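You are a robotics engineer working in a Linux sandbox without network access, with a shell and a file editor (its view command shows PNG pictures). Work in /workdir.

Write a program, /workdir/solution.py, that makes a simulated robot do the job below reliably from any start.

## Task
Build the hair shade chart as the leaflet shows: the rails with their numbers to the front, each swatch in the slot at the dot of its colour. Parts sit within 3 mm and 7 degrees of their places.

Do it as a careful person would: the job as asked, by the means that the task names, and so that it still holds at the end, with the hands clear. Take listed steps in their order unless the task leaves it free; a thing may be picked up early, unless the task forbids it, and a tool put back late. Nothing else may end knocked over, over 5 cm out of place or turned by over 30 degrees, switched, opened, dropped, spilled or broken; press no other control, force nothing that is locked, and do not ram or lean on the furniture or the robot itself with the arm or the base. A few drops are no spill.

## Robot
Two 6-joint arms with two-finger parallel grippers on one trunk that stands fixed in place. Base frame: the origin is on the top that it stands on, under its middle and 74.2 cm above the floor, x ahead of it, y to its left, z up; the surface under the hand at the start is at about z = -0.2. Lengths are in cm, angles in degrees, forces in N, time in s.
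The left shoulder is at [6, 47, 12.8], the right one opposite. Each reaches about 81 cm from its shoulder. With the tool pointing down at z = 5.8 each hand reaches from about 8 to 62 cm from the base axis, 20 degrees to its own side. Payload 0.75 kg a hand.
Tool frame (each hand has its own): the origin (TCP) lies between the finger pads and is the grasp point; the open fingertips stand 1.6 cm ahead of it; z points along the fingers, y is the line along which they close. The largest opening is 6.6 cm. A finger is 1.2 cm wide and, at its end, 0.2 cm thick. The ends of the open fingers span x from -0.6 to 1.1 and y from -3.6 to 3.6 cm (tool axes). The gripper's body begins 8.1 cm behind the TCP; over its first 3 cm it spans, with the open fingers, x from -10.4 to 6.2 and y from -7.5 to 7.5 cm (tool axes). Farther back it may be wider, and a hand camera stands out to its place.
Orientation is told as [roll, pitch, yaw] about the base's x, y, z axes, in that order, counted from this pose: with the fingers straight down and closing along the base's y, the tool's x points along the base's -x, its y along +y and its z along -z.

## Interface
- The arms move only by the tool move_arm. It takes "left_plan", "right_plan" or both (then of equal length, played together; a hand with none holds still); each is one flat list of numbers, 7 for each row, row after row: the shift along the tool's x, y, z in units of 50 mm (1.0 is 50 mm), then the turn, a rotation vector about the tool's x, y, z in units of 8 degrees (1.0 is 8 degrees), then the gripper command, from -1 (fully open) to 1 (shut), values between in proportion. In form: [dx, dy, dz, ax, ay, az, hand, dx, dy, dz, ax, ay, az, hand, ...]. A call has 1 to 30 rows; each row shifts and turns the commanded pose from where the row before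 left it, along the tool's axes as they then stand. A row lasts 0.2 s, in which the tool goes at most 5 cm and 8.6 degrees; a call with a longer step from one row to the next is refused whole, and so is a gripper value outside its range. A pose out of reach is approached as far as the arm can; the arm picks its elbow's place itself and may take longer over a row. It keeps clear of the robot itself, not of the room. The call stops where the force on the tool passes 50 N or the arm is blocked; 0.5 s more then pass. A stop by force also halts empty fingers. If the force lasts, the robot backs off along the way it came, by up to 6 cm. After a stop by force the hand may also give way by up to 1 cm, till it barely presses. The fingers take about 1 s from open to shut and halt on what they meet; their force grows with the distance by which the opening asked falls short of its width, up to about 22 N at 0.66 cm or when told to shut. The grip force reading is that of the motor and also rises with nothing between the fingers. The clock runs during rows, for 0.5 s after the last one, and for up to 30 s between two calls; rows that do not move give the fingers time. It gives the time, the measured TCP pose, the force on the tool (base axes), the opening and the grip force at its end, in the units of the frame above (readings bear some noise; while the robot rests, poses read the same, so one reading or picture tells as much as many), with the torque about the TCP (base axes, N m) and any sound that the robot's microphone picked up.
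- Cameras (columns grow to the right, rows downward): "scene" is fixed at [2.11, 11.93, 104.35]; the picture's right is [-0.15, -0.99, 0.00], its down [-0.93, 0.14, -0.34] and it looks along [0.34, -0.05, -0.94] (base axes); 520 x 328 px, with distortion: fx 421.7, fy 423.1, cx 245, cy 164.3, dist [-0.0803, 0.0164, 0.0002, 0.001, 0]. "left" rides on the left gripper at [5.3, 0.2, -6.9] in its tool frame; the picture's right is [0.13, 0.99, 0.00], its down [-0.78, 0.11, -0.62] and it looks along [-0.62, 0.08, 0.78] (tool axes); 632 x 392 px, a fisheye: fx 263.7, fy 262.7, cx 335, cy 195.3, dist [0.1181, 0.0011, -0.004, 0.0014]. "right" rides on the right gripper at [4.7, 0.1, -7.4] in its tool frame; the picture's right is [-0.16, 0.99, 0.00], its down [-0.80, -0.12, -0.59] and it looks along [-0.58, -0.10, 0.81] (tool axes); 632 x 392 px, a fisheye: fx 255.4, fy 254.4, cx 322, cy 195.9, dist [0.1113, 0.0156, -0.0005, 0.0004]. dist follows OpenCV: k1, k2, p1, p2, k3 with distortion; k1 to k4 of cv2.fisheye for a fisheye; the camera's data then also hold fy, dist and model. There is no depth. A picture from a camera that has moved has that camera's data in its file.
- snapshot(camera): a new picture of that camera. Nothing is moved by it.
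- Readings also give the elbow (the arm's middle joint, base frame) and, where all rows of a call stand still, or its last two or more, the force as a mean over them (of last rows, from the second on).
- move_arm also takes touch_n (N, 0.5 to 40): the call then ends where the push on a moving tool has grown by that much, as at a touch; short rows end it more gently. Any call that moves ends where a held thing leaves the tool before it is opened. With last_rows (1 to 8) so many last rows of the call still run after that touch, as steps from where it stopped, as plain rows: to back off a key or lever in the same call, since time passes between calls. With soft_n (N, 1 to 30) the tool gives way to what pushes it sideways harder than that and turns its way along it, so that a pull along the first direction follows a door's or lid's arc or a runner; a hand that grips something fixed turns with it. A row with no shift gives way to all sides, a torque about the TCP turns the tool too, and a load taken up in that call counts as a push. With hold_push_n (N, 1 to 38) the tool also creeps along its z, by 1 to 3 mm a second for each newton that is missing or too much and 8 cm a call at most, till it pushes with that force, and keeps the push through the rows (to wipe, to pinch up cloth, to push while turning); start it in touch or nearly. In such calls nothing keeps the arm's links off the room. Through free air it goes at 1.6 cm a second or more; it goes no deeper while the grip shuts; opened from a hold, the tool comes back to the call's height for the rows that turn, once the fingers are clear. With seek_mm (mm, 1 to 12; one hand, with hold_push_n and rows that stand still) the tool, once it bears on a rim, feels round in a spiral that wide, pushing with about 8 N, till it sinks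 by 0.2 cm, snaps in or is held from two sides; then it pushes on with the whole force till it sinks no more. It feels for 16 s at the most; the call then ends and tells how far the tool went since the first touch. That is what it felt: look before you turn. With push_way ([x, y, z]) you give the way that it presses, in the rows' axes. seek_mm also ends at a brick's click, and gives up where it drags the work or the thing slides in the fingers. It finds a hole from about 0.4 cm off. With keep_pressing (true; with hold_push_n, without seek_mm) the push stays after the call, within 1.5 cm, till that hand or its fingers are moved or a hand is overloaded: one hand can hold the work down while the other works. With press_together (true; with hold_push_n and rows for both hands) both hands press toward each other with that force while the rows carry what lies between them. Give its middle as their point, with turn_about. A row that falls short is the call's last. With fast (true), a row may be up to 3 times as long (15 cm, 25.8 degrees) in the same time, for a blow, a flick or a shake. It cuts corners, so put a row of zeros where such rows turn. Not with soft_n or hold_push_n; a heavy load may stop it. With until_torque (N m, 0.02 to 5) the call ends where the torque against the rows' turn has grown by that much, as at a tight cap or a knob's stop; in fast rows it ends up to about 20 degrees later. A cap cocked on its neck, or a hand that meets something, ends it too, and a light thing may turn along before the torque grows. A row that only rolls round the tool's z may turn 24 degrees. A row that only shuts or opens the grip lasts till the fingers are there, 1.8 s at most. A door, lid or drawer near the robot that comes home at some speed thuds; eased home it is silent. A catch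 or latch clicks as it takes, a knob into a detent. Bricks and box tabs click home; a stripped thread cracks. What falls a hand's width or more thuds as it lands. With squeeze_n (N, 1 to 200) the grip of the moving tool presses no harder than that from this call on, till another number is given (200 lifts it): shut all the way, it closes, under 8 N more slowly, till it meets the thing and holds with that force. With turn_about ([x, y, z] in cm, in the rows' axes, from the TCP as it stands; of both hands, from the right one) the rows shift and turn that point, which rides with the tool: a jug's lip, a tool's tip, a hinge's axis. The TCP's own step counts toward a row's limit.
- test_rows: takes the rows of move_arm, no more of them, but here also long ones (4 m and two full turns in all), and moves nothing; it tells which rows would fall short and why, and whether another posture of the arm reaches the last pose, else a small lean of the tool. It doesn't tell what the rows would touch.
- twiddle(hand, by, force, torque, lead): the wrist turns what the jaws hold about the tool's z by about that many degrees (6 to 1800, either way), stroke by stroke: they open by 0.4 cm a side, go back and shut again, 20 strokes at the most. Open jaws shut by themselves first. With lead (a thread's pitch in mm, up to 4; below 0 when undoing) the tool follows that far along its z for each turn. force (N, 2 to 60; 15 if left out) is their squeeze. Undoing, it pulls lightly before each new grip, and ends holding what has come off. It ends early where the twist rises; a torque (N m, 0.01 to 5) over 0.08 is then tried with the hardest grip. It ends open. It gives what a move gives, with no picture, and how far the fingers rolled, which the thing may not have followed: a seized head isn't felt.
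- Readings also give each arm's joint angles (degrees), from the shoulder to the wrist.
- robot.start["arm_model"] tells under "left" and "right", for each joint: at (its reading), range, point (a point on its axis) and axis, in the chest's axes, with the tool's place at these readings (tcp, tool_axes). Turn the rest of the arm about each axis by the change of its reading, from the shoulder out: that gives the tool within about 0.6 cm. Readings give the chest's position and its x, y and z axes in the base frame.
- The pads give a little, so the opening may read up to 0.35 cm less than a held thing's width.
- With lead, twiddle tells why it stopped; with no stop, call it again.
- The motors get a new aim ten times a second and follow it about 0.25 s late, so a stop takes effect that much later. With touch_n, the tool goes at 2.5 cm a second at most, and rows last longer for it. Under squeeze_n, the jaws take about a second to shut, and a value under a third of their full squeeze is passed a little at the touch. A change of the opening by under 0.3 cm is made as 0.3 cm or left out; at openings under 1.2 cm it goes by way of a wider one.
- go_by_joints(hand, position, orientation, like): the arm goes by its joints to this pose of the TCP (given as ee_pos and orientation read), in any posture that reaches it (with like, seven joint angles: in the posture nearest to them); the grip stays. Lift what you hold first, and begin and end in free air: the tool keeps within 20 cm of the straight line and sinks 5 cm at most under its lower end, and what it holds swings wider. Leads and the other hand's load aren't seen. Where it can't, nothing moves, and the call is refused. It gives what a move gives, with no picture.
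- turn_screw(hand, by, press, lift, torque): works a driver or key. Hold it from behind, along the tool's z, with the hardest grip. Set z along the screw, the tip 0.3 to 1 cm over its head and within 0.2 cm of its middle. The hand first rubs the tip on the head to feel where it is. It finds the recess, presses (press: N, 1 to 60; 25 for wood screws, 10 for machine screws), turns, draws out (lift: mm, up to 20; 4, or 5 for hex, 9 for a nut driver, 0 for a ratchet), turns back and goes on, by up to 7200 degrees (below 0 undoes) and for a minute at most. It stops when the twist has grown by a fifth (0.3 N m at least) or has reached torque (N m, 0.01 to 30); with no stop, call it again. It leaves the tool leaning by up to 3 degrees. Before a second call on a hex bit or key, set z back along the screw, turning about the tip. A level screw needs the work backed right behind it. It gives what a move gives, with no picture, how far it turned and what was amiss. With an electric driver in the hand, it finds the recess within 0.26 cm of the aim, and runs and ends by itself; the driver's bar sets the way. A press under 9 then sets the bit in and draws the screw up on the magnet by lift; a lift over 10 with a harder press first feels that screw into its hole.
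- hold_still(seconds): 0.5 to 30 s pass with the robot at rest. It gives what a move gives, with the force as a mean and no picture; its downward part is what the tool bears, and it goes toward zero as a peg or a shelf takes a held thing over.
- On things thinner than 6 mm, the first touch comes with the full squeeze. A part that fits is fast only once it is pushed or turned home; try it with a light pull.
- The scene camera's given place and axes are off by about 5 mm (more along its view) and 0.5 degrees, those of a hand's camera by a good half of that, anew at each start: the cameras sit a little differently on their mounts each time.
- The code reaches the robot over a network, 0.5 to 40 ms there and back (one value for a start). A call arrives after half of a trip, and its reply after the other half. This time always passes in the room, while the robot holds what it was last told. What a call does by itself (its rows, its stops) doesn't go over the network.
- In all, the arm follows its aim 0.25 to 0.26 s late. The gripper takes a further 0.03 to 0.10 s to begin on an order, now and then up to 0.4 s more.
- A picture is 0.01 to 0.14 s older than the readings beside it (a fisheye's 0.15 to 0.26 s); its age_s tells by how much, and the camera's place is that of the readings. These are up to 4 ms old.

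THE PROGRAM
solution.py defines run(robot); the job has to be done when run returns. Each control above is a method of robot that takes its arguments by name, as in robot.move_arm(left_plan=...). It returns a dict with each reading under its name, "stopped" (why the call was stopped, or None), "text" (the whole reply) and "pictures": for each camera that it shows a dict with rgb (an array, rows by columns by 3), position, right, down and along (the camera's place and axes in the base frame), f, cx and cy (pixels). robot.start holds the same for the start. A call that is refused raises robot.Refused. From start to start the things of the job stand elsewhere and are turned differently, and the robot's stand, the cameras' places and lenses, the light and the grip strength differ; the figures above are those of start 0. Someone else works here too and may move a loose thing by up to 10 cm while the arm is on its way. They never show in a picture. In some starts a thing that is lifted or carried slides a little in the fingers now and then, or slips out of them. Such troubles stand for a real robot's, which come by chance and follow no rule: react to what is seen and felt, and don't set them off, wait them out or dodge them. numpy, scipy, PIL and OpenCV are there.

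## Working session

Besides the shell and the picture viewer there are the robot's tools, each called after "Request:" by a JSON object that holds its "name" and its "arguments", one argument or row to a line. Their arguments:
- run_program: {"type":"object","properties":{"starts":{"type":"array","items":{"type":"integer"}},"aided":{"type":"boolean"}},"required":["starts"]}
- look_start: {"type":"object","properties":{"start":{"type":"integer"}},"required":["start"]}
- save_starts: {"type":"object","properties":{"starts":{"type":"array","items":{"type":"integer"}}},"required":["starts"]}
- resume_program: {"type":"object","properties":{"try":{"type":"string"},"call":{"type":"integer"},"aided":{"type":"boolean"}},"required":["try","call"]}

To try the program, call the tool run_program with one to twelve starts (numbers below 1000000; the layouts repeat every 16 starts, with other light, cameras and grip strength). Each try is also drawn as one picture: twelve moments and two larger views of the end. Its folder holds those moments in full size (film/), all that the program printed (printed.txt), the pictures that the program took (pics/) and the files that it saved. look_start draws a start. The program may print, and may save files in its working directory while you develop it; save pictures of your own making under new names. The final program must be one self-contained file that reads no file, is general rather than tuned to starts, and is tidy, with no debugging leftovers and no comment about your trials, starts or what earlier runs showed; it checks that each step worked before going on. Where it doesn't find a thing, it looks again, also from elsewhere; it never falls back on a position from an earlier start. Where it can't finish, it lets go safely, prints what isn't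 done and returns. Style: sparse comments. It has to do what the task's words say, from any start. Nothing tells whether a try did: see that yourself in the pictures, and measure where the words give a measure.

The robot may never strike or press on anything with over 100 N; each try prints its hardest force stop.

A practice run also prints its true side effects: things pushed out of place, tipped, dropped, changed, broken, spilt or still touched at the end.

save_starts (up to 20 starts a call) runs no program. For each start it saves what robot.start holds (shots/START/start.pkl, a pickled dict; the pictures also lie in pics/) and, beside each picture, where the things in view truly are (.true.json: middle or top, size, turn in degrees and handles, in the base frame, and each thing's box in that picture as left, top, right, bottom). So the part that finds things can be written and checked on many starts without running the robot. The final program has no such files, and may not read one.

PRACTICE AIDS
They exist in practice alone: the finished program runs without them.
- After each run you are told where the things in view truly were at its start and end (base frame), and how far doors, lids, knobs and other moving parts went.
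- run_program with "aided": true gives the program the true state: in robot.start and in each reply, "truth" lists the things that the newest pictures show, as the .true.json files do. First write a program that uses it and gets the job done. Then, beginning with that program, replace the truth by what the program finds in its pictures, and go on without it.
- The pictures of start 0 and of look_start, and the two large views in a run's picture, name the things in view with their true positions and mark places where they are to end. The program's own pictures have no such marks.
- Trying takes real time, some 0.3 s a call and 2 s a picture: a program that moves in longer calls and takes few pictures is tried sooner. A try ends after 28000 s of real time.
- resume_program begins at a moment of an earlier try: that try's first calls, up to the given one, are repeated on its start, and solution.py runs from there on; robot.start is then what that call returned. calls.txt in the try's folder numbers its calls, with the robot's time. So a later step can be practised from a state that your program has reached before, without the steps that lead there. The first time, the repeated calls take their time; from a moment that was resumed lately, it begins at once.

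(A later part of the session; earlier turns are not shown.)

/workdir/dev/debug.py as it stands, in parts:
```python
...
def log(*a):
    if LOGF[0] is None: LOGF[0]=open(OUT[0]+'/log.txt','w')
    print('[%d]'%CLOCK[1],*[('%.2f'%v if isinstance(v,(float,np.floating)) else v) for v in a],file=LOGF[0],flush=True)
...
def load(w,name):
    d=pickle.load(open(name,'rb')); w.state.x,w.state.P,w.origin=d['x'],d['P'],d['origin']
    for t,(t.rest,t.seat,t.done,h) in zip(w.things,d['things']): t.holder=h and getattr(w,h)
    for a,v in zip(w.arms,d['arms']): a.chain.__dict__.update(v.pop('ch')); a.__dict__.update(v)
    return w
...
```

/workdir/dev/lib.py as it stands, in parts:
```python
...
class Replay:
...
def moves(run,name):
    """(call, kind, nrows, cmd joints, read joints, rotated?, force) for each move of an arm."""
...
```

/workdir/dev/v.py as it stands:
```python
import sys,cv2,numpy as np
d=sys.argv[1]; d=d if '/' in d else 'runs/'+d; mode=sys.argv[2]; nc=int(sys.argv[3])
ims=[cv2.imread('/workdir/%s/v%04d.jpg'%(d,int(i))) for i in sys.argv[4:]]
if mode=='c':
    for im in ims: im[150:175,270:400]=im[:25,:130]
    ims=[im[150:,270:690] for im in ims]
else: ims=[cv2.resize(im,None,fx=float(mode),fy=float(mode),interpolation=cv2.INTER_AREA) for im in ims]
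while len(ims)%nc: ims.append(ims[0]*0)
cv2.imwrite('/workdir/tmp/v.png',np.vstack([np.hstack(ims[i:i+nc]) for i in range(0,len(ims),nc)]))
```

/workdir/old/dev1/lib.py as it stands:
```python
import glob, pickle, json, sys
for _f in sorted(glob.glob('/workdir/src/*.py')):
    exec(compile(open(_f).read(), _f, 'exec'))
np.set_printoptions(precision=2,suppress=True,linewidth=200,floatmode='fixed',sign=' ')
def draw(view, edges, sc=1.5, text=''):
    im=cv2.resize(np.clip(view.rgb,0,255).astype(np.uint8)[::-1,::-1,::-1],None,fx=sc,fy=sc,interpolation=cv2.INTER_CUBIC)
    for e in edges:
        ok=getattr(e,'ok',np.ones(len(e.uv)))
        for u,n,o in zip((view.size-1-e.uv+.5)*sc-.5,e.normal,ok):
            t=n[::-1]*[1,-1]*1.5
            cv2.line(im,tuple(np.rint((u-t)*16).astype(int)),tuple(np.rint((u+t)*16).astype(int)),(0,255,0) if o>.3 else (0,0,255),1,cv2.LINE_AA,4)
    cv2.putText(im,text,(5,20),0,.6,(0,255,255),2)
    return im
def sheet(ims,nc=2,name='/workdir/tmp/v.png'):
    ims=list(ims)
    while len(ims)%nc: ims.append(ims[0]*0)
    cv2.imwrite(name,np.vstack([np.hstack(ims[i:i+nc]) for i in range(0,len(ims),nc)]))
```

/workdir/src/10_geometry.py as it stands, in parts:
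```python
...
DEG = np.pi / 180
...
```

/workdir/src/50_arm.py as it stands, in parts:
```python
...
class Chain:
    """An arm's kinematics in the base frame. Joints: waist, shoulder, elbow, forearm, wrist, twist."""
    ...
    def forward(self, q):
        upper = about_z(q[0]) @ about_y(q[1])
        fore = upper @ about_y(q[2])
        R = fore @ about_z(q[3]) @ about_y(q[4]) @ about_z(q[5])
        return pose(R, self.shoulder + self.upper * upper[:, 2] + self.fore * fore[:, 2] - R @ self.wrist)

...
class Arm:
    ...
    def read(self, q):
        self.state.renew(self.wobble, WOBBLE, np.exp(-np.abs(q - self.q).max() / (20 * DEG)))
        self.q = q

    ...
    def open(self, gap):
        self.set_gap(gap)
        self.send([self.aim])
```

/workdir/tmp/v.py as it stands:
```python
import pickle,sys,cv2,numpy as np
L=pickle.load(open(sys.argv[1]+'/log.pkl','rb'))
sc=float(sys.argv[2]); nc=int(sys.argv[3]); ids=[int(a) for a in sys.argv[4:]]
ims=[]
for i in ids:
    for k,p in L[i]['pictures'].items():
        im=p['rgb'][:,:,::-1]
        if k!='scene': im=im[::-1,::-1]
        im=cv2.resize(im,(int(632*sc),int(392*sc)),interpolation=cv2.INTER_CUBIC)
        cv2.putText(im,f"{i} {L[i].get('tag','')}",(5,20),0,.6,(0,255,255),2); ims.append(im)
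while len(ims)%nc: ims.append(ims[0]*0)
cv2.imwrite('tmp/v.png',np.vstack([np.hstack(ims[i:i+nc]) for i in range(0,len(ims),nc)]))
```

```bash
cd /workdir && cat > dev/lg.sh <<'EOF'
#!/bin/bash
# lg.sh RUN lo hi
grep -v ' look ' /workdir/runs/$1/log.txt | awk -v lo=$2 -v hi=$3 '{n=substr($1,2)+0; if(n>=lo && n<=hi) print}' | cut -c1-${4:-110}
EOF
chmod +x dev/lg.sh
f(){ awk '/lead/{if($0 ~ /-0.42\] ->|-0.90\] ->/){print prev; print; prev=""} else prev=$0; next} {print}' | grep -v -E '^$|BLOCKED|pre |down |peck'; }
dev/lg.sh 014_start3 483 580 | f; dev/lg.sh 014_start5 331 430 | f; dev/lg.sh 014_start3 76 187 | f;  python3 dev/v.py 014_start5 c 3 $(ls runs/014_start5 | grep -E '^v03[4-6]' | cut -c2-5 | head -6)
```

```text
[483] placed 0.92 [-0.02  0.10  0.14  0.24  0.34  0.68] [ 0.82  1.35  1.04  1.80  0.95  0.76]
[483] ===== pink swatch right c-0.9 [ 0.00  0.00  2.10] w1.2 sp1.0 lean 10 cam 1 room 0.92 0.40 roll -0 dy 0
[491] rel [-0.15 -0.04 -0.16  0.31 -0.61  1.39]
[493] shut 1.06 0.75 [-0.06 -0.10 -0.13  0.04  0.94  2.94]
[495] lift 1.06 0.74 [-0.05 -0.07 -0.13  0.56  0.32  2.10]
[498] high right 1.06 0.80 [-0.04 -0.07 -0.13  0.30  0.43  1.87]
[501] check left 1.06 0.91 [ 0.00  0.01 -0.17 -0.08  0.65  1.94]
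[502] amiss [-0.45  0.43 -0.05]
[503] low right 1.06 0.71 [-0.04 -0.07 -0.13  0.25  0.41  1.81]
[509]   lead [ 0.00  0.00  0.23] -> [-0.03 -0.02  0.21] [ 0.30  1.40  1.00]
[510]   lead [ 0.00  0.00 -0.42] -> [ 0.03  0.04  0.01] [-0.30 -0.60  9.20]
[520]   lead [ 0.00  0.00  0.19] -> [-0.00  0.00  0.18] [-0.60 -1.40 -0.60]
[521]   lead [ 0.00  0.00 -0.42] -> [ 0.12  0.14  0.17] [-0.90 -0.90  2.30]
[529]   lead [ 0.00  0.07  0.26] -> [ 0.02  0.10  0.30] [ 1.80  1.60  1.00]
[530]   lead [ 0.00  0.07 -0.42] -> [ 0.18  0.26  0.09] [ 1.50  1.10  7.10]
[539]   lead [ 0.00 -0.07  0.22] -> [-0.01 -0.06  0.24] [ 1.10  2.20  0.20]
[540]   lead [ 0.00 -0.07 -0.42] -> [ 0.21  0.14  0.16] [-2.00 -2.20  1.80]
[548]   lead [ 0.06  0.00  0.29] -> [ 0.06 -0.00  0.28] [ 2.00  3.40 -0.10]
[549]   lead [ 0.06  0.00 -0.42] -> [ 0.10  0.08  0.10] [-1.70 -2.60  2.00]
[558]   lead [-0.06  0.00  0.36] -> [-0.08 -0.01  0.30] [ 1.80  2.50  0.40]
[559]   lead [-0.06  0.00 -0.42] -> [ 0.12  0.13  0.15] [ 2.10  3.90  4.40]
[564]   lead [ 0.00  0.14  0.27] -> [-0.00  0.15  0.37] [ 0.90  1.00 -0.10]
[565]   lead [ 0.00  0.14 -0.42] -> [ 0.19  0.30  0.14] [-1.00 -1.70  4.40]
[573]   lead [ 0.00 -0.14  0.20] -> [ 0.01 -0.13  0.22] [ 1.00  0.40 -0.20]
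[574]   lead [ 0.00 -0.14 -0.42] -> [ 0.25  0.11  0.14] [-1.50 -2.60  2.80]
[576] Traceback (most recent call last):
[576] real 1079 cpu 41
[331] placed 0.86 [ 0.01 -0.00  0.14  0.05  0.09 -0.01] [ 1.00  0.78  1.10  1.71  1.10  1.22]
[331] ===== yellow swatch right c-0.8 [ 0.00  0.00  2.10] w1.2 sp1.0 lean 10 cam 1 room 0.93 0.49 roll -0 dy -
[339] rel [-0.02 -0.04 -0.07 -0.06 -0.34 -0.24]
[341] shut 1.09 0.59 [ 0.10  0.01 -0.08 -0.10  0.19 -2.91]
[343] lift 1.09 0.72 [ 0.02 -0.06 -0.07 -0.25  1.26 -4.70]
[346] high right 1.09 0.71 [ 0.03 -0.07 -0.06 -0.10  0.50 -4.64]
[349] check left 1.09 0.96 [ 0.07 -0.03 -0.13 -0.40  0.51 -4.35]
[350] amiss [-0.70  0.16 -0.03]
[351] low right 1.09 0.65 [ 0.02 -0.07 -0.06 -0.02  0.80 -5.05]
[359]   lead [ 0.00  0.00  0.45] -> [ 0.06  0.07  0.50] [ 2.10  3.00  0.20]
[360]   lead [ 0.00  0.00 -0.42] -> [ 0.06  0.06  0.05] [ 2.00  2.00  4.60]
[370]   lead [ 0.00  0.00  0.18] -> [ 0.03  0.12  0.21] [ 2.30  3.60  0.90]
[371]   lead [ 0.00  0.00 -0.42] -> [ 0.03  0.11  0.07] [ 3.20  4.80  4.20]
[377]   lead [ 0.00  0.07  0.18] -> [ 0.01  0.07  0.15] [ 2.10  2.90  1.20]
[378]   lead [ 0.00  0.07 -0.42] -> [ 0.02  0.17  0.11] [ 2.40  3.90  5.50]
[388]   lead [ 0.00 -0.07  0.26] -> [-0.00 -0.09  0.17] [ 3.60  4.60  0.10]
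[389]   lead [ 0.00 -0.07 -0.42] -> [ 0.01 -0.10  0.01] [ 2.60  4.40  4.50]
[395]   lead [ 0.06  0.00  0.21] -> [ 0.06  0.02  0.26] [-0.70  0.00  0.50]
[396]   lead [ 0.06  0.00 -0.42] -> [ 0.15  0.22  0.14] [-0.10  1.60  7.80]
[405]   lead [-0.06  0.00  0.21] -> [-0.08 -0.01  0.11] [ 4.00  6.50  0.90]
[406]   lead [-0.06  0.00 -0.42] -> [-0.06 -0.02  0.08] [ 2.70  5.30  4.20]
[412]   lead [ 0.00  0.14  0.23] -> [ 0.03  0.15  0.20] [ 2.00  3.30 -0.40]
[413]   lead [ 0.00  0.14 -0.42] -> [ 0.07  0.23  0.13] [ 2.00  3.20  6.90]
[423]   lead [ 0.00 -0.14  0.30] -> [ 0.04 -0.09  0.38] [ 2.60  3.20  0.10]
[424]   lead [ 0.00 -0.14 -0.42] -> [ 0.01 -0.07  0.09] [ 2.10  3.80  3.00]
[426] Traceback (most recent call last):
[426] real 801 cpu 33
[83] rel [-0.04 -0.03  0.12 -0.30 -0.23 -0.31]
[85] shut 1.60 0.86 [ 0.02  0.00  0.13 -0.21 -0.13 -0.37]
[87] lift 1.60 0.82 [ 0.02  0.01  0.13 -0.02 -0.13 -0.26]
[93] high left 1.60 0.84 [ 0.02  0.01  0.14  0.01 -0.03 -0.27]
[96] observe right 1.60 0.85 [ 0.03  0.00  0.13 -0.02 -0.27 -0.27]
[98] observe right 1.60 0.84 [ 0.03  0.00  0.13 -0.01 -0.26 -0.25]
[99] amiss [ 0.13 -0.18 -0.19]
[100] low left 1.60 0.85 [ 0.03  0.01  0.13  0.00 -0.30 -0.24]
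[108]   lead [ 0.00  0.00  0.36] -> [ 0.02  0.03  0.36] [ 0.17  0.01  1.27] [ 0.40 -0.30 -0.10]
[109]   lead [ 0.00  0.00 -0.42] -> [ 0.05 -0.01 -0.17] [ 0.19 -0.02  0.68] [ 1.10  0.80  5.90]
[119]   lead [ 0.00  0.00  0.22] -> [ 0.07  0.02  0.27] [ 0.25  0.01  0.69] [ 1.40 -2.40 -1.10]
[120]   lead [ 0.00  0.00 -0.42] -> [ 0.06 -0.03  0.05] [ 0.25 -0.03  0.32] [ 0.50 -3.00  7.30]
[129]   lead [ 0.00  0.07  0.20] -> [ 0.02  0.07  0.26] [ 0.21  0.07  0.62] [-2.00  3.80 -1.90]
[130]   lead [ 0.00  0.07 -0.42] -> [ 0.04 -0.19  0.16] [ 0.24 -0.19  0.41] [-2.90  5.70 -1.30]
[139]   lead [ 0.00 -0.07  0.23] -> [-0.01 -0.10  0.27] [ 0.10 -0.10  0.81] [ 2.00 -3.20 -1.70]
[140]   lead [ 0.00 -0.07 -0.42] -> [-0.02 -0.06 -0.03] [ 0.11 -0.06  0.42] [ 2.10 -4.90  3.30]
[146]   lead [ 0.06  0.00  0.23] -> [ 0.03 -0.02  0.29] [ 0.22 -0.02  0.40] [ 1.40 -4.50 -1.10]
[147]   lead [ 0.06  0.00 -0.42] -> [ 0.02 -0.06 -0.05] [ 0.21 -0.06 -0.11] [ 1.10 -2.50  0.80]
[155]   lead [-0.06  0.00  0.24] -> [-0.03 -0.00  0.33] [ 0.10 -0.02  1.11] [ 2.00 -2.10 -0.80]
[156]   lead [-0.06  0.00 -0.42] -> [-0.02 -0.03 -0.16] [ 0.11 -0.04  0.53] [ 1.00 -0.60  2.50]
[165]   lead [ 0.00  0.14  0.21] -> [-0.01  0.15  0.24] [ 0.19  0.15  0.33] [ 0.50 -2.20 -1.40]
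[166]   lead [ 0.00  0.14 -0.42] -> [ 0.01 -0.03  0.05] [ 0.25 -0.03 -0.21] [ 0.80 -1.80  0.70]
[176]   lead [ 0.00 -0.14  0.21] -> [ 0.06 -0.09  0.18] [ 0.24 -0.10  1.01] [ 0.50 -3.70  0.60]
[177]   lead [ 0.00 -0.14 -0.42] -> [-0.01 -0.02 -0.54] [ 0.13 -0.03  0.29] [ 0.70 -2.10  2.20]
[181] deep left 1.60 0.85 [ 0.02 -0.04  0.12 -2.43 -0.11 -0.15]
[186] placed 0.92 [-0.04  0.01  0.02 -0.13 -0.46 -0.06] [ 0.88  0.84  0.60  0.50  0.50  0.93]
[187] placed 0.77 [-0.05  0.02  0.07  0.01 -0.48 -0.02] [ 0.88  0.84  0.60  0.50  0.50  0.93]
[187] ===== warm rail left c0.5 [-1.05  0.00  0.85] w1.7 sp0.6 lean 0 cam 1 room 3.12 1.37 roll 0 dy 0
```

View /workdir/tmp/v.png

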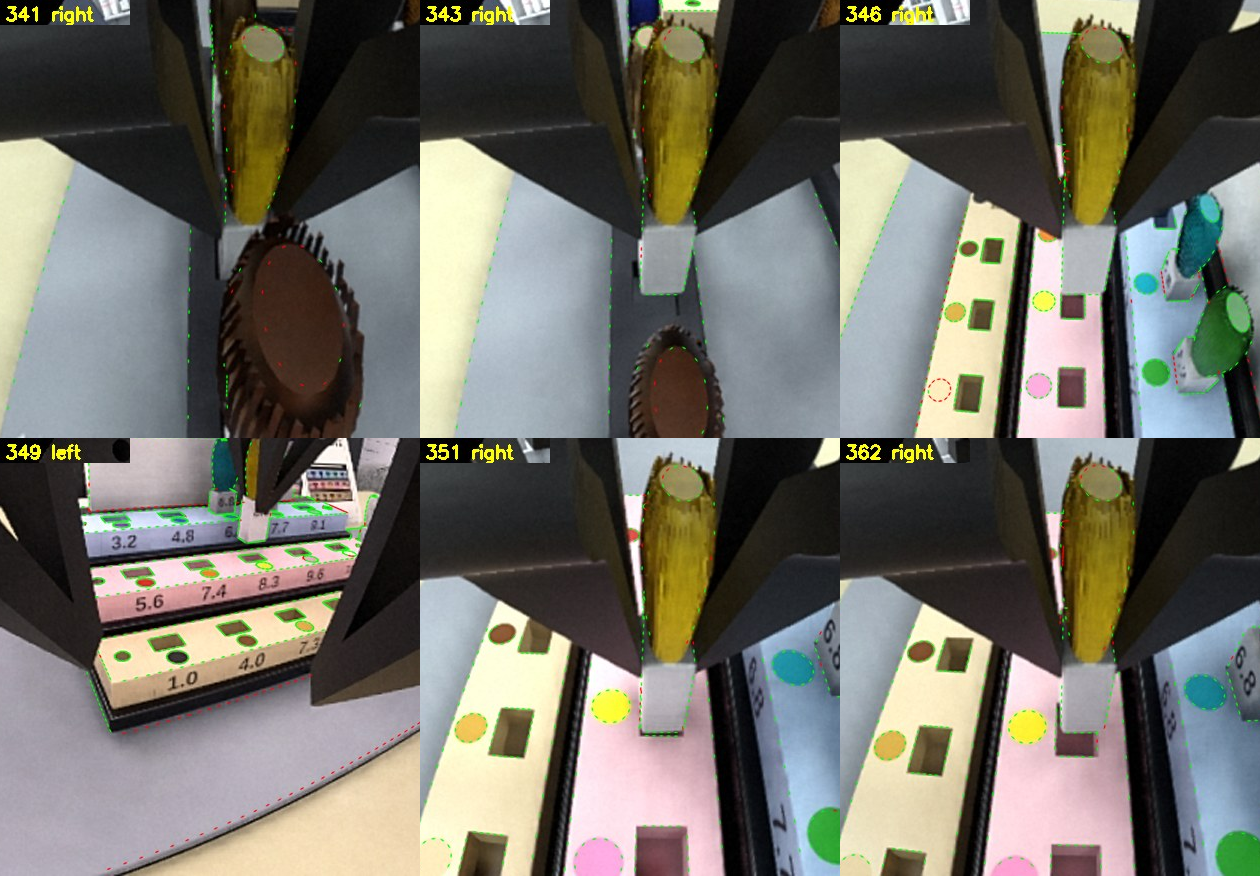

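```bash
cd /workdir && export OMP_NUM_THREADS=1 && cat > dev/t9.py <<'EOF'
exec(open('/workdir/dev/lib.py').read())
for run in sys.argv[1:]:
  rep=Replay(run)
  for name in ('left','right'):
    ch=Chain(rep.start,name); M=moves(run,name); D=[]
    for i,n,c,q,rot,F in M:
        r=rep.tape[i][2]; q=q*DEG; T=ch.forward(q)
        J=[]
        for e in np.eye(6):
            T2=ch.forward(q+1e-6*e); J.append(np.r_[(T2-T)[:3,3]*1e4,Rotation.from_matrix(T2[:3,:3]@T[:3,:3].T).as_rotvec()*1e6])
        tau=np.array(J)@np.r_[F,r[name+'_ft_torque']]
        D.append(np.r_[c-q/DEG,tau,rot,n])
    D=np.array(D); d=np.diff(D,axis=0)[D[1:,12]==0]
    print(run,name,len(d))
    k=[-(d[:,j]@d[:,6+j])/(d[:,j]@d[:,j]) for j in range(6)]
    print(' k Nm/deg',np.array(k),'corr',np.array([np.corrcoef(d[:,j],d[:,6+j])[0,1] for j in range(6)]),'res',np.array([(d[:,6+j]+k[j]*d[:,j]).std() for j in range(6)]))
    print(' tau pct',*np.percentile(D[:,6:12],[3,50,97],axis=0))
EOF
python3 dev/t9.py 014_start1 014_start3 014_start5; dev/lg.sh 014_start5 192 229 130
```

```text
014_start1 left 91
 k Nm/deg [ 0.12 -0.50  2.08  0.01 -0.61  0.09] corr [-0.08  0.27 -0.88 -0.00  0.14 -0.51] res [ 0.38  0.93  0.63  0.16  0.78  0.04]
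 tau pct [-0.49 -0.87 -1.65 -0.20 -1.45 -0.07] [ 0.01  0.21 -0.01  0.00 -0.03 -0.00] [ 0.45  1.24  1.65  0.20  1.08  0.06]
014_start1 right 216
 k Nm/deg [ 0.11 -0.83  2.13 -0.24 -1.04  0.10] corr [-0.06  0.30 -0.80  0.19  0.22 -0.73] res [ 0.48  1.40  0.97  0.15  1.06  0.03]
 tau pct [-0.73 -2.86 -2.38 -0.22 -1.40 -0.06] [-0.06 -0.18 -0.56  0.01 -0.36  0.00] [ 0.63  1.23  1.67  0.22  1.34  0.07]
014_start3 left 177
 k Nm/deg [ 0.35 -0.42  1.76 -0.27 -0.63  0.13] corr [-0.17  0.14 -0.75  0.11  0.23 -0.63] res [ 0.40  1.22  0.87  0.16  0.80  0.04]
 tau pct [-0.45 -1.46 -1.75 -0.21 -1.34 -0.07] [ 0.01  0.33 -0.15  0.00 -0.24  0.00] [ 0.60  1.67  1.85  0.21  1.23  0.06]
014_start3 right 180
 k Nm/deg [ 0.31  0.79  1.93 -0.30 -0.10  0.10] corr [-0.22 -0.32 -0.87  0.19  0.04 -0.63] res [ 0.35  1.34  0.62  0.15  0.68  0.04]
 tau pct [-0.53 -3.20 -1.90 -0.20 -0.91 -0.06] [-0.03 -0.04 -0.37  0.00 -0.12  0.01] [ 0.43  0.74  1.25  0.19  0.95  0.06]
014_start5 left 96
 k Nm/deg [ 0.25 -0.99  2.41  0.35 -1.77  0.11] corr [-0.15  0.36 -0.87 -0.16  0.39 -0.62] res [ 0.43  1.36  0.81  0.17  0.94  0.04]
 tau pct [-0.43 -2.80 -2.47 -0.22 -1.37 -0.07] [ 0.02  0.20 -0.15  0.03 -0.15  0.00] [ 0.50  1.55  1.98  0.24  1.36  0.08]
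014_start5 right 134
 k Nm/deg [ 0.42 -0.78  2.53 -0.31 -1.56  0.10] corr [-0.25  0.24 -0.86  0.24  0.34 -0.66] res [ 0.40  1.70  0.88  0.14  0.99  0.04]
 tau pct [-0.58 -3.30 -2.48 -0.20 -1.26 -0.06] [-0.05 -0.07 -0.55  0.01 -0.32  0.01] [ 0.40  1.03  1.47  0.19  1.12  0.07]
[192] low left 1.58 0.92 [ 0.04  0.08 -0.04 -0.09 -0.23 -0.05]
[193]   lead [ 0.00  0.00  0.72] -> [ 0.02 -0.03  0.75] [ 0.00 -0.05  1.67] [ 1.60 -2.60 -1.60]
[194]   lead [ 0.00  0.00  0.49] -> [ 0.04 -0.05  0.76] [ 0.03 -0.07  1.65] [-3.10  3.90 -2.50]
[195]   lead [ 0.00  0.00  0.50] -> [ 0.04 -0.05  0.55] [ 0.03 -0.07  1.44] [ 3.10 -4.50 -0.90]
[196]   lead [ 0.00  0.00  0.38] -> [-0.03  0.03  0.23] [-0.04  0.01  1.20] [ 2.60 -5.40 -1.00]
[197]   lead [ 0.00  0.00  0.20] -> [-0.03  0.03  0.22] [-0.04  0.01  1.19] [ 3.20 -4.00 -0.80]
[198]   lead [ 0.00  0.00  0.20] -> [ 0.01 -0.02  0.24] [ 0.00 -0.04  1.16] [ 2.50 -3.70 -0.80]
[199]   lead [ 0.00  0.00 -0.42] -> [-0.03  0.01 -0.48] [-0.03 -0.01  0.46] [ 4.30 -4.40 -1.30]
[200]   lead [ 0.00  0.00 -0.87] -> [ 0.08 -0.01 -0.83] [ 0.10 -0.03 -0.01] [ 2.10 -5.00  4.90]
[201] second left 1.58 0.91 [ 0.03  0.08 -0.03 -0.02 -0.29 -0.01]
[202]   lead [-0.07  0.00 -0.21] -> [-0.05  0.05 -0.77] [-0.06  0.03  0.17] [-1.70  3.80 -2.70]
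[203]   lead [-0.01  0.00 -0.27] -> [-0.02 -0.00 -0.81] [-0.03 -0.02  0.08] [ 1.00 -3.40  0.00]
[204]   lead [-0.01  0.00 -0.85] -> [ 0.02 -0.03 -0.83] [ 0.05 -0.05 -0.02] [ 2.20 -1.90  6.20]
[205] second left 1.58 0.92 [ 0.03  0.08 -0.04 -0.01 -0.29 -0.05]
[206]   lead [-0.07  0.00 -0.20] -> [-0.01  0.05 -0.40] [-0.02  0.03  0.49] [-3.20  5.10 -2.50]
[207]   lead [-0.07  0.00 -0.85] -> [ 0.01 -0.00 -0.87] [ 0.01 -0.02 -0.07] [ 3.10 -1.60  5.50]
[208] second left 1.58 0.92 [ 0.03  0.08 -0.04 -0.01 -0.28 -0.07]
[209]   lead [-0.07  0.00 -0.79] -> [ 0.02  0.01 -0.86] [ 0.05 -0.00 -0.09] [ 3.20 -2.60  4.50]
[210] second left 1.58 0.92 [ 0.03  0.08 -0.03  0.01 -0.31 -0.07]
[211]   lead [-0.12  0.00 -0.17] -> [ 0.02  0.00 -0.13] [ 0.02 -0.02  0.74] [-3.30  5.00 -2.40]
[212]   lead [-0.12  0.00 -0.84] -> [ 0.04  0.02 -0.87] [-0.00 -0.00 -0.00] [ 2.90 -3.50  3.50]
[213] second left 1.58 0.91 [ 0.03  0.08 -0.04  0.03 -0.24 -0.03]
[214]   lead [-0.12  0.00 -0.82] -> [ 0.06  0.01 -0.88] [-0.00 -0.00 -0.02] [ 2.70 -3.90  3.60]
[215] second left 1.58 0.92 [ 0.04  0.08 -0.04  0.03 -0.25 -0.04]
[216]   lead [-0.12  0.00 -0.81] -> [ 0.08  0.02 -0.89] [ 0.03  0.00 -0.03] [ 2.80 -2.10  5.60]
[217] second left 1.58 0.92 [ 0.03  0.08 -0.04  0.03 -0.29 -0.05]
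[218]   lead [-0.12  0.00 -0.81] -> [ 0.06  0.01 -0.88] [ 0.06 -0.01 -0.06] [ 3.10 -4.00  4.50]
[219] second left 1.58 0.92 [ 0.04  0.08 -0.04  0.03 -0.27 -0.06]
[220]   lead [-0.18  0.00 -0.19] -> [-0.06  0.07 -0.21] [-0.10  0.05  0.71] [-2.90  4.60 -2.90]
[221]   lead [-0.08  0.00  0.25] -> [-0.06  0.07 -0.21] [-0.10  0.05  0.71] [-0.50  0.00 -1.80]
[222]   lead [ 0.00  0.00 -0.76] -> [ 0.07 -0.01 -0.56] [ 0.07 -0.03  0.21] [ 1.30 -1.10 -0.30]
[223] deep left 1.58 0.92 [ 0.04  0.08 -0.04 -0.01 -0.21 -0.08]
[228] placed 0.98 [ 0.03 -0.01  0.08  0.26 -0.12 -0.00] [ 1.00  0.91  0.94  1.45  0.73  1.16]
[229] placed 0.94 [ 0.04 -0.01  0.06  0.09 -0.14  0.03] [ 1.00  0.91  0.94  1.45  0.73  1.16]
```

```bash
cd /workdir && export OMP_NUM_THREADS=1 && cat > dev/t10.py <<'EOF'
exec(open('/workdir/dev/lib.py').read())
run,name,lo,hi=sys.argv[1:5]
rep=Replay(run); prev=None
for i,n,c,q,rot,F in moves(run,name):
    if int(lo)<=i<=int(hi): print(i,n,'lead',c-q,'dq',q-prev,F.round(1).tolist(),rep.tape[i][2][name+'_ft_torque'])
    prev=q
EOF
python3 dev/t10.py 014_start5 left 193 212; echo; python3 dev/t10.py 014_start3 left 104 122; echo;  python3 dev/t10.py 014_start3 right 505 523
```

```text
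193 3 lead [-0.11 -1.74 -0.70  0.10  0.21 -0.02] dq [-0.01  0.10  0.61 -0.00 -0.72 -0.02] [1.6, -2.6, -1.6] [-0.02, 0.03, 0.0]
194 3 lead [-0.02 -0.77 -1.76  0.08  0.44  0.08] dq [-0.00 -0.07  0.12  0.02 -0.19 -0.00] [-3.1, 3.9, -2.5] [0.0, 0.06, -0.02]
195 2 lead [ 0.05 -1.77 -0.70  0.08  0.37  0.14] dq [ 0.00  0.01  0.38  0.00 -0.39 -0.00] [3.1, -4.5, -0.9] [0.02, 0.03, 0.03]
196 2 lead [-0.11 -1.94 -0.92  0.11  0.50 -0.02] dq [ 0.01  0.02  0.51 -0.03 -0.24  0.01] [2.6, -5.4, -1.0] [-0.02, 0.07, -0.01]
197 2 lead [-0.30 -1.79 -0.98  0.12  0.40 -0.21] dq [ 0.00  0.00  0.02  0.00 -0.02 -0.00] [3.2, -4.0, -0.8] [0.01, 0.05, -0.05]
198 2 lead [-0.22 -1.76 -0.78  0.10  0.32 -0.13] dq [-0.00  0.05 -0.08  0.02 -0.10 -0.00] [2.5, -3.7, -0.8] [-0.01, 0.04, -0.02]
199 4 lead [-0.06 -1.72 -0.94  0.09  0.44  0.03] dq [-0.02 -0.06  1.44  0.00 -1.38 -0.03] [4.3, -4.4, -1.3] [0.03, 0.02, -0.01]
200 5 lead [ 0.11 -1.41 -0.36 -0.04  0.03  0.10] dq [ 0.03 -0.22  1.19  0.13 -1.45  0.11] [2.1, -5.0, 4.9] [0.14, -0.19, 0.03]
202 3 lead [-0.42 -0.79 -2.13  0.01  0.90 -0.33] dq [-0.04 -0.07 -0.11 -0.03  0.46 -0.14] [-1.7, 3.8, -2.7] [0.02, -0.03, -0.06]
203 2 lead [-0.26 -1.35 -1.01 -0.01  0.48 -0.17] dq [-0.02  0.02  0.09  0.02 -0.26 -0.02] [1.0, -3.4, 0.0] [0.06, 0.03, -0.01]
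204 3 lead [ 0.11 -1.17 -0.37 -0.13 -0.01  0.10] dq [-0.02 -0.22  0.51  0.11 -0.64  0.07] [2.2, -1.9, 6.2] [-0.04, -0.16, 0.08]
206 4 lead [-0.44 -0.62 -1.73 -0.08  0.53 -0.35] dq [ 0.01  0.01 -0.93 -0.03  1.21 -0.07] [-3.2, 5.1, -2.5] [-0.02, -0.01, -0.03]
207 4 lead [-0.28 -0.98 -0.54 -0.21  0.18 -0.17] dq [-0.06 -0.31  1.55  0.13 -1.72 -0.10] [3.1, -1.6, 5.5] [0.0, -0.23, -0.1]
209 3 lead [-0.07 -0.92 -0.43 -0.31  0.21  0.04] dq [-0.02 -0.16  0.32  0.10 -0.36 -0.03] [3.2, -2.6, 4.5] [-0.01, -0.28, -0.1]
211 6 lead [-0.40 -0.66 -1.47 -0.10  0.46 -0.31] dq [ 0.07  0.46 -2.32 -0.21  2.40  0.12] [-3.3, 5.0, -2.4] [-0.03, -0.04, -0.05]
212 5 lead [-0.43 -1.24 -0.70 -0.11  0.40 -0.23] dq [-0.00 -0.07  1.54  0.02 -1.61 -0.12] [2.9, -3.5, 3.5] [-0.04, -0.15, -0.1]

104 3 lead [-0.30 -0.95  0.04 -0.03 -0.16 -0.35] dq [ 0.05 -0.07  0.52 -0.02 -0.65  0.10] [0.4, -0.4, 0.0] [0.06, 0.05, -0.04]
105 2 lead [-0.32 -0.96 -0.33 -0.03  0.13 -0.39] dq [-0.09  0.03  0.30  0.00 -0.23 -0.08] [0.8, -2.3, 0.2] [-0.05, -0.01, -0.06]
106 4 lead [-0.15 -0.71 -1.25  0.01  0.19 -0.32] dq [-0.02  0.13 -1.27 -0.03  1.75 -0.04] [-1.7, 5.5, -2.2] [-0.05, -0.02, -0.01]
107 3 lead [ 0.11 -0.91  0.00 -0.02 -0.23  0.06] dq [ 0.01  0.08  0.07  0.03 -0.76 -0.04] [-0.3, -0.8, -0.3] [0.04, 0.03, 0.01]
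108 2 lead [-0.09 -0.97 -0.20 -0.03 -0.08 -0.14] dq [ 0.00 -0.14  0.47  0.01 -0.23  0.02] [0.4, -0.3, -0.1] [-0.01, 0.01, -0.02]
109 4 lead [-0.15 -0.81  0.18 -0.12 -0.50 -0.07] dq [-0.01  0.20  0.65  0.08 -0.96 -0.06] [1.1, 0.8, 5.9] [-0.01, -0.03, 0.07]
110 7 lead [-0.29 -0.88 -0.85 -0.09 -0.03 -0.34] dq [ 0.03  0.61 -3.39 -0.03  3.39 -0.10] [-3.0, 6.0, -1.0] [-0.05, -0.02, -0.03]
112 3 lead [-0.21 -1.93 -0.23 -0.12 -0.09 -0.16] dq [-0.12 -0.13  1.22  0.03 -0.61 -0.19] [2.0, -4.4, -0.9] [0.05, 0.01, -0.07]
113 4 lead [ 0.27 -1.61 -0.19 -0.08 -0.23  0.34] dq [ 0.02  0.16  0.42 -0.02 -0.78  0.07] [0.4, -2.6, -1.5] [0.06, -0.01, 0.04]
114 2 lead [ 0.35 -1.45 -0.22 -0.06 -0.14  0.40] dq [-0.02 -0.01  0.18 -0.02 -0.37  0.01] [0.5, -1.9, -0.8] [0.04, 0.01, 0.05]
115 2 lead [ 0.42 -1.71 -0.07 -0.06 -0.13  0.47] dq [ 0.00  0.08 -0.14  0.01  0.16 -0.01] [0.3, -1.4, -1.9] [-0.03, -0.01, 0.04]
116 2 lead [ 0.49 -1.56 -0.16 -0.07 -0.19  0.45] dq [ 0.01 -0.01  0.02  0.01 -0.00  0.11] [1.3, -2.3, -0.6] [0.05, 0.01, 0.03]
117 2 lead [ 0.43 -1.56 -0.14 -0.08 -0.21  0.39] dq [ 0.14  0.01 -0.04  0.01  0.04  0.14] [-1.0, 1.3, -1.7] [-0.05, -0.02, 0.04]
118 3 lead [-0.07 -1.33 -0.55 -0.10 -0.07 -0.12] dq [-0.01 -0.04  0.06 -0.00 -0.02 -0.00] [0.2, 1.1, -1.4] [-0.03, 0.0, -0.02]
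119 2 lead [-0.13 -1.38 -0.39 -0.09 -0.08 -0.18] dq [ 0.01 -0.09  0.17 -0.01 -0.17  0.03] [1.4, -2.4, -1.1] [0.03, 0.03, -0.05]
120 4 lead [-0.14 -1.00  0.13 -0.15 -0.57 -0.05] dq [-0.03 -0.24  0.96  0.05 -1.14 -0.06] [0.5, -3.0, 7.3] [0.24, 0.04, 0.01]
121 6 lead [ 0.20 -0.76 -1.25 -0.08  0.18  0.13] dq [ 0.01  0.16 -1.83 -0.05  2.08 -0.03] [-2.7, 4.9, -1.7] [-0.04, 0.0, 0.02]

505 3 lead [-0.22 -0.19 -0.93  0.33 -0.03 -0.37] dq [ 0.01  0.26  0.11  0.00 -0.23 -0.03] [-1.7, -1.4, -0.2] [-0.05, 0.01, -0.04]
506 3 lead [-0.19 -0.71 -0.20  0.34 -0.23 -0.36] dq [ 0.00  0.00  0.00  0.00  0.00  0.00] [1.6, 1.5, -0.4] [-0.04, -0.02, -0.01]
507 3 lead [-0.12 -0.75 -0.20  0.34 -0.20 -0.40] dq [-0.01 -0.03  0.52  0.02 -0.50  0.03] [0.7, 1.7, -0.2] [-0.06, 0.03, 0.0]
508 2 lead [-0.13 -0.68 -0.38  0.34 -0.07 -0.49] dq [ 0.02  0.01  0.51  0.02 -0.52  0.05] [0.8, 1.7, 0.8] [-0.07, -0.01, -0.02]
509 2 lead [-0.16 -0.53 -0.39  0.42 -0.12 -0.57] dq [ 0.03  0.02  0.11 -0.06 -0.21  0.03] [0.3, 1.4, 1.0] [-0.04, -0.04, -0.02]
510 4 lead [ 0.10 -0.03 -0.11  0.25 -0.52 -0.43] dq [-0.07 -0.07  0.52  0.21 -0.86 -0.10] [-0.3, -0.6, 9.2] [-0.1, 0.11, 0.03]
511 6 lead [-0.30 -0.49 -0.98  0.14 -0.04 -0.35] dq [-0.03  0.48 -2.55 -0.00  2.95 -0.08] [-1.9, -2.8, -1.1] [0.05, -0.03, -0.04]
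513 3 lead [-0.11 -1.30 -0.08  0.21 -0.21 -0.30] dq [ 0.04 -0.09  0.59 -0.07 -0.45  0.11] [2.0, 2.6, 0.1] [-0.02, 0.07, -0.02]
514 2 lead [-0.18 -1.27  0.08  0.23 -0.38 -0.39] dq [-0.01 -0.00  0.30  0.01 -0.30 -0.05] [2.8, 1.9, 0.1] [-0.05, 0.03, -0.03]
515 2 lead [-0.34 -1.17 -0.20  0.25 -0.31 -0.64] dq [ 0.01  0.02  0.59  0.01 -0.47  0.04] [0.5, 3.0, 0.8] [-0.04, 0.02, -0.07]
516 2 lead [-0.31 -0.81 -0.31  0.21 -0.16 -0.53] dq [-0.05  0.01  0.05  0.05 -0.46 -0.19] [0.5, 1.4, 0.1] [-0.01, 0.03, -0.05]
517 2 lead [-0.29 -0.70 -0.71  0.21 -0.00 -0.47] dq [-0.01 -0.01  0.01 -0.01  0.14 -0.01] [-0.2, 0.1, -0.7] [0.02, -0.06, -0.01]
518 2 lead [ 0.07 -0.77 -0.42  0.26 -0.19 -0.16] dq [ 0.03 -0.02  0.04 -0.07 -0.09  0.05] [-0.1, -0.4, -0.1] [-0.05, 0.01, 0.0]
519 2 lead [ 0.08 -0.79 -0.37  0.24 -0.09 -0.05] dq [ 0.05  0.02 -0.04  0.02 -0.11 -0.06] [0.0, 0.3, 0.7] [-0.02, 0.03, 0.04]
520 2 lead [ 0.00 -0.70 -0.82  0.25  0.12 -0.09] dq [ 0.00  0.00  0.01 -0.01  0.13  0.01] [-0.6, -1.4, -0.6] [0.03, -0.04, 0.0]
521 5 lead [-0.22  0.01 -0.74  0.26 -0.20 -0.49] dq [ 0.02  0.01  0.05  0.04 -0.49  0.09] [-0.9, -0.9, 2.3] [-0.03, 0.01, -0.03]
522 6 lead [-0.28 -0.52 -1.23  0.20  0.16 -0.23] dq [-0.00  0.14 -1.32 -0.03  1.84 -0.05] [-1.3, -2.1, -1.4] [0.03, -0.04, 0.0]
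```

```bash
cd /workdir && export OMP_NUM_THREADS=1 && python3 dev/t10.py 014_start1 left 144 158; python3 - <<'EOF'
import pickle,numpy as np
t=pickle.load(open('/workdir/runs/014_start1/tape.pkl','rb'))
for i in (150,152,154): print(np.array(t[i][1]['left_plan']).reshape(-1,7)[0]*[5,5,5,8,8,8,1])
print(t[150][2]['text'])
print([ (i,t[i][2]['left_joint angles']) for i in range(149,156)])
print(t[559][2]['truth'][0])
EOF
```

```text
144 3 lead [-0.30 -0.29 -0.49  0.20  0.10 -0.42] dq [-0.07  1.56  2.19  0.04 -3.66 -0.12] [1.1, -0.9, 0.4] [0.05, 0.02, -0.04]
149 5 lead [ 0.15 -0.48 -1.12  0.16  0.11 -0.06] dq [ 0.13  0.69  0.23  0.03 -0.11  0.23] [-3.2, 2.4, -0.9] [-0.02, -0.03, 0.03]
150 2 lead [ 0.16 -0.63 -0.91 -0.10 -0.22 -0.17] dq [-0.01  0.15 -0.21  0.44 -0.20 -0.24] [-2.2, 2.1, -0.7] [0.01, 0.03, -0.01]
151 4 lead [-0.22 -1.20 -0.99 -0.08 -0.15 -0.16] dq [-0.37 -0.03 -0.83 -0.00  1.43 -0.78] [-1.7, 2.1, -2.2] [-0.05, -0.01, 0.01]
152 2 lead [-0.21 -1.14 -1.09 -0.12 -0.29  0.23] dq [-0.01 -0.06  0.10 -0.28 -0.69 -0.02] [-1.4, 2.0, -1.7] [0.04, -0.03, -0.03]
153 5 lead [ 0.37 -1.98 -0.02 -0.09 -0.21  0.20] dq [ 0.19 -0.22  1.76 -0.08 -1.84  0.84] [1.2, -3.6, -0.6] [0.02, 0.05, 0.01]
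154 2 lead [ 0.33 -1.91 -0.18 -0.05 -0.16 -0.04] dq [ 0.04 -0.07  0.16  0.05 -0.00 -0.08] [0.8, -2.0, -0.7] [-0.05, 0.0, -0.07]
155 5 lead [ 0.27 -1.27 -1.18 -0.04 -0.15  0.29] dq [ 0.18 -0.16 -0.31 -0.01  0.83 -0.22] [-1.0, 0.9, -2.6] [-0.07, 0.01, 0.02]
157 5 lead [-0.27 -0.56 -0.66  0.02 -0.37 -0.15] dq [-0.07 -0.02  0.08 -0.04 -1.09 -0.15] [-1.6, 1.8, -0.7] [-0.02, -0.01, 0.01]
158 4 lead [ 0.12 -1.36 -0.23 -0.01 -0.21  0.24] dq [ 0.00  0.03  0.69  0.02 -0.50  0.00] [1.4, -2.9, -0.5] [-0.01, 0.02, 0.04]
[-1.291575e-01  1.495515e-01 -8.855000e-04 -4.280936e-01 -3.714536e-01
 -2.935584e-01  1.000000e+00]
[-0.3056475  0.052269  -0.002277  -0.1519288 -0.8763752  0.2764144
  1.       ]
[ 3.129500e-02  1.595800e-02 -3.800000e-05 -4.609760e-02  8.972560e-02
 -2.843664e-01  1.000000e+00]
time_s: 255.1
left_ee_pos: [33.44, 8.53, 8.21]
left_orientation: [-0.6, 0.1, -85.8]
left_wrist_force: [-2.2, 2.1, -0.7]
left_ft_torque: [0.01, 0.03, -0.01]
left_finger_gap: 1.55
left_grasp_force: 28.4
left_joint angles: [54.3, 26.5, 0.0, 80.6, 0.5, 73.3, -31.7]
left_elbow: [16.88, 31.8, 37.01]
right_ee_pos: [34.57, -12.12, 11.06]
right_orientation: [0.4, -25.7, 85.7]
right_wrist_force: [-1.6, -0.4, 0.7]
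right_ft_torque: [-0.03, 0.05, -0.01]
right_finger_gap: 6.6
right_grasp_force: 0.1
right_joint angles: [43.1, 9.9, 0.0, 104.2, 23.2, 49.1, -55.4]
right_elbow: [14.11, -39.48, 41.31]
left joints allow a turn about the tool's z of: [140.0, -200.0]
chest position: [0.0, -0.02, 12.79]
chest axes: [[1.0, 0.0, 0.0], [0.0, 1.0, 0.0], [0.0, 0.0, 1.0]]
[(149, [54.3, 26.3, 0.0, 80.8, 0.9, 73.5, -32.0]), (150, [54.3, 26.5, 0.0, 80.6, 0.5, 73.3, -31.7]), (151, [54.7, 26.5, 0.0, 79.8, 0.4, 74.7, -30.9]), (152, [54.7, 26.5, 0.0, 79.8, 0.8, 74.1, -30.9]), (153, [54.5, 26.2, 0.0, 81.6, 0.8, 72.3, -31.7]), (154, [54.5, 26.2, 0.0, 81.6, 0.8, 72.4, -31.7]), (155, [54.3, 26.0, 0.0, 81.4, 0.8, 73.1, -31.4])]
{'name': 'header sign', 'centre': [43.1, 10.3, 10.3], 'size': [19.4, 0.5, 10.5], 'yaw': 96.0, 'tilt': 3, 'foot_top_z': [5.1, 15.6]}
```

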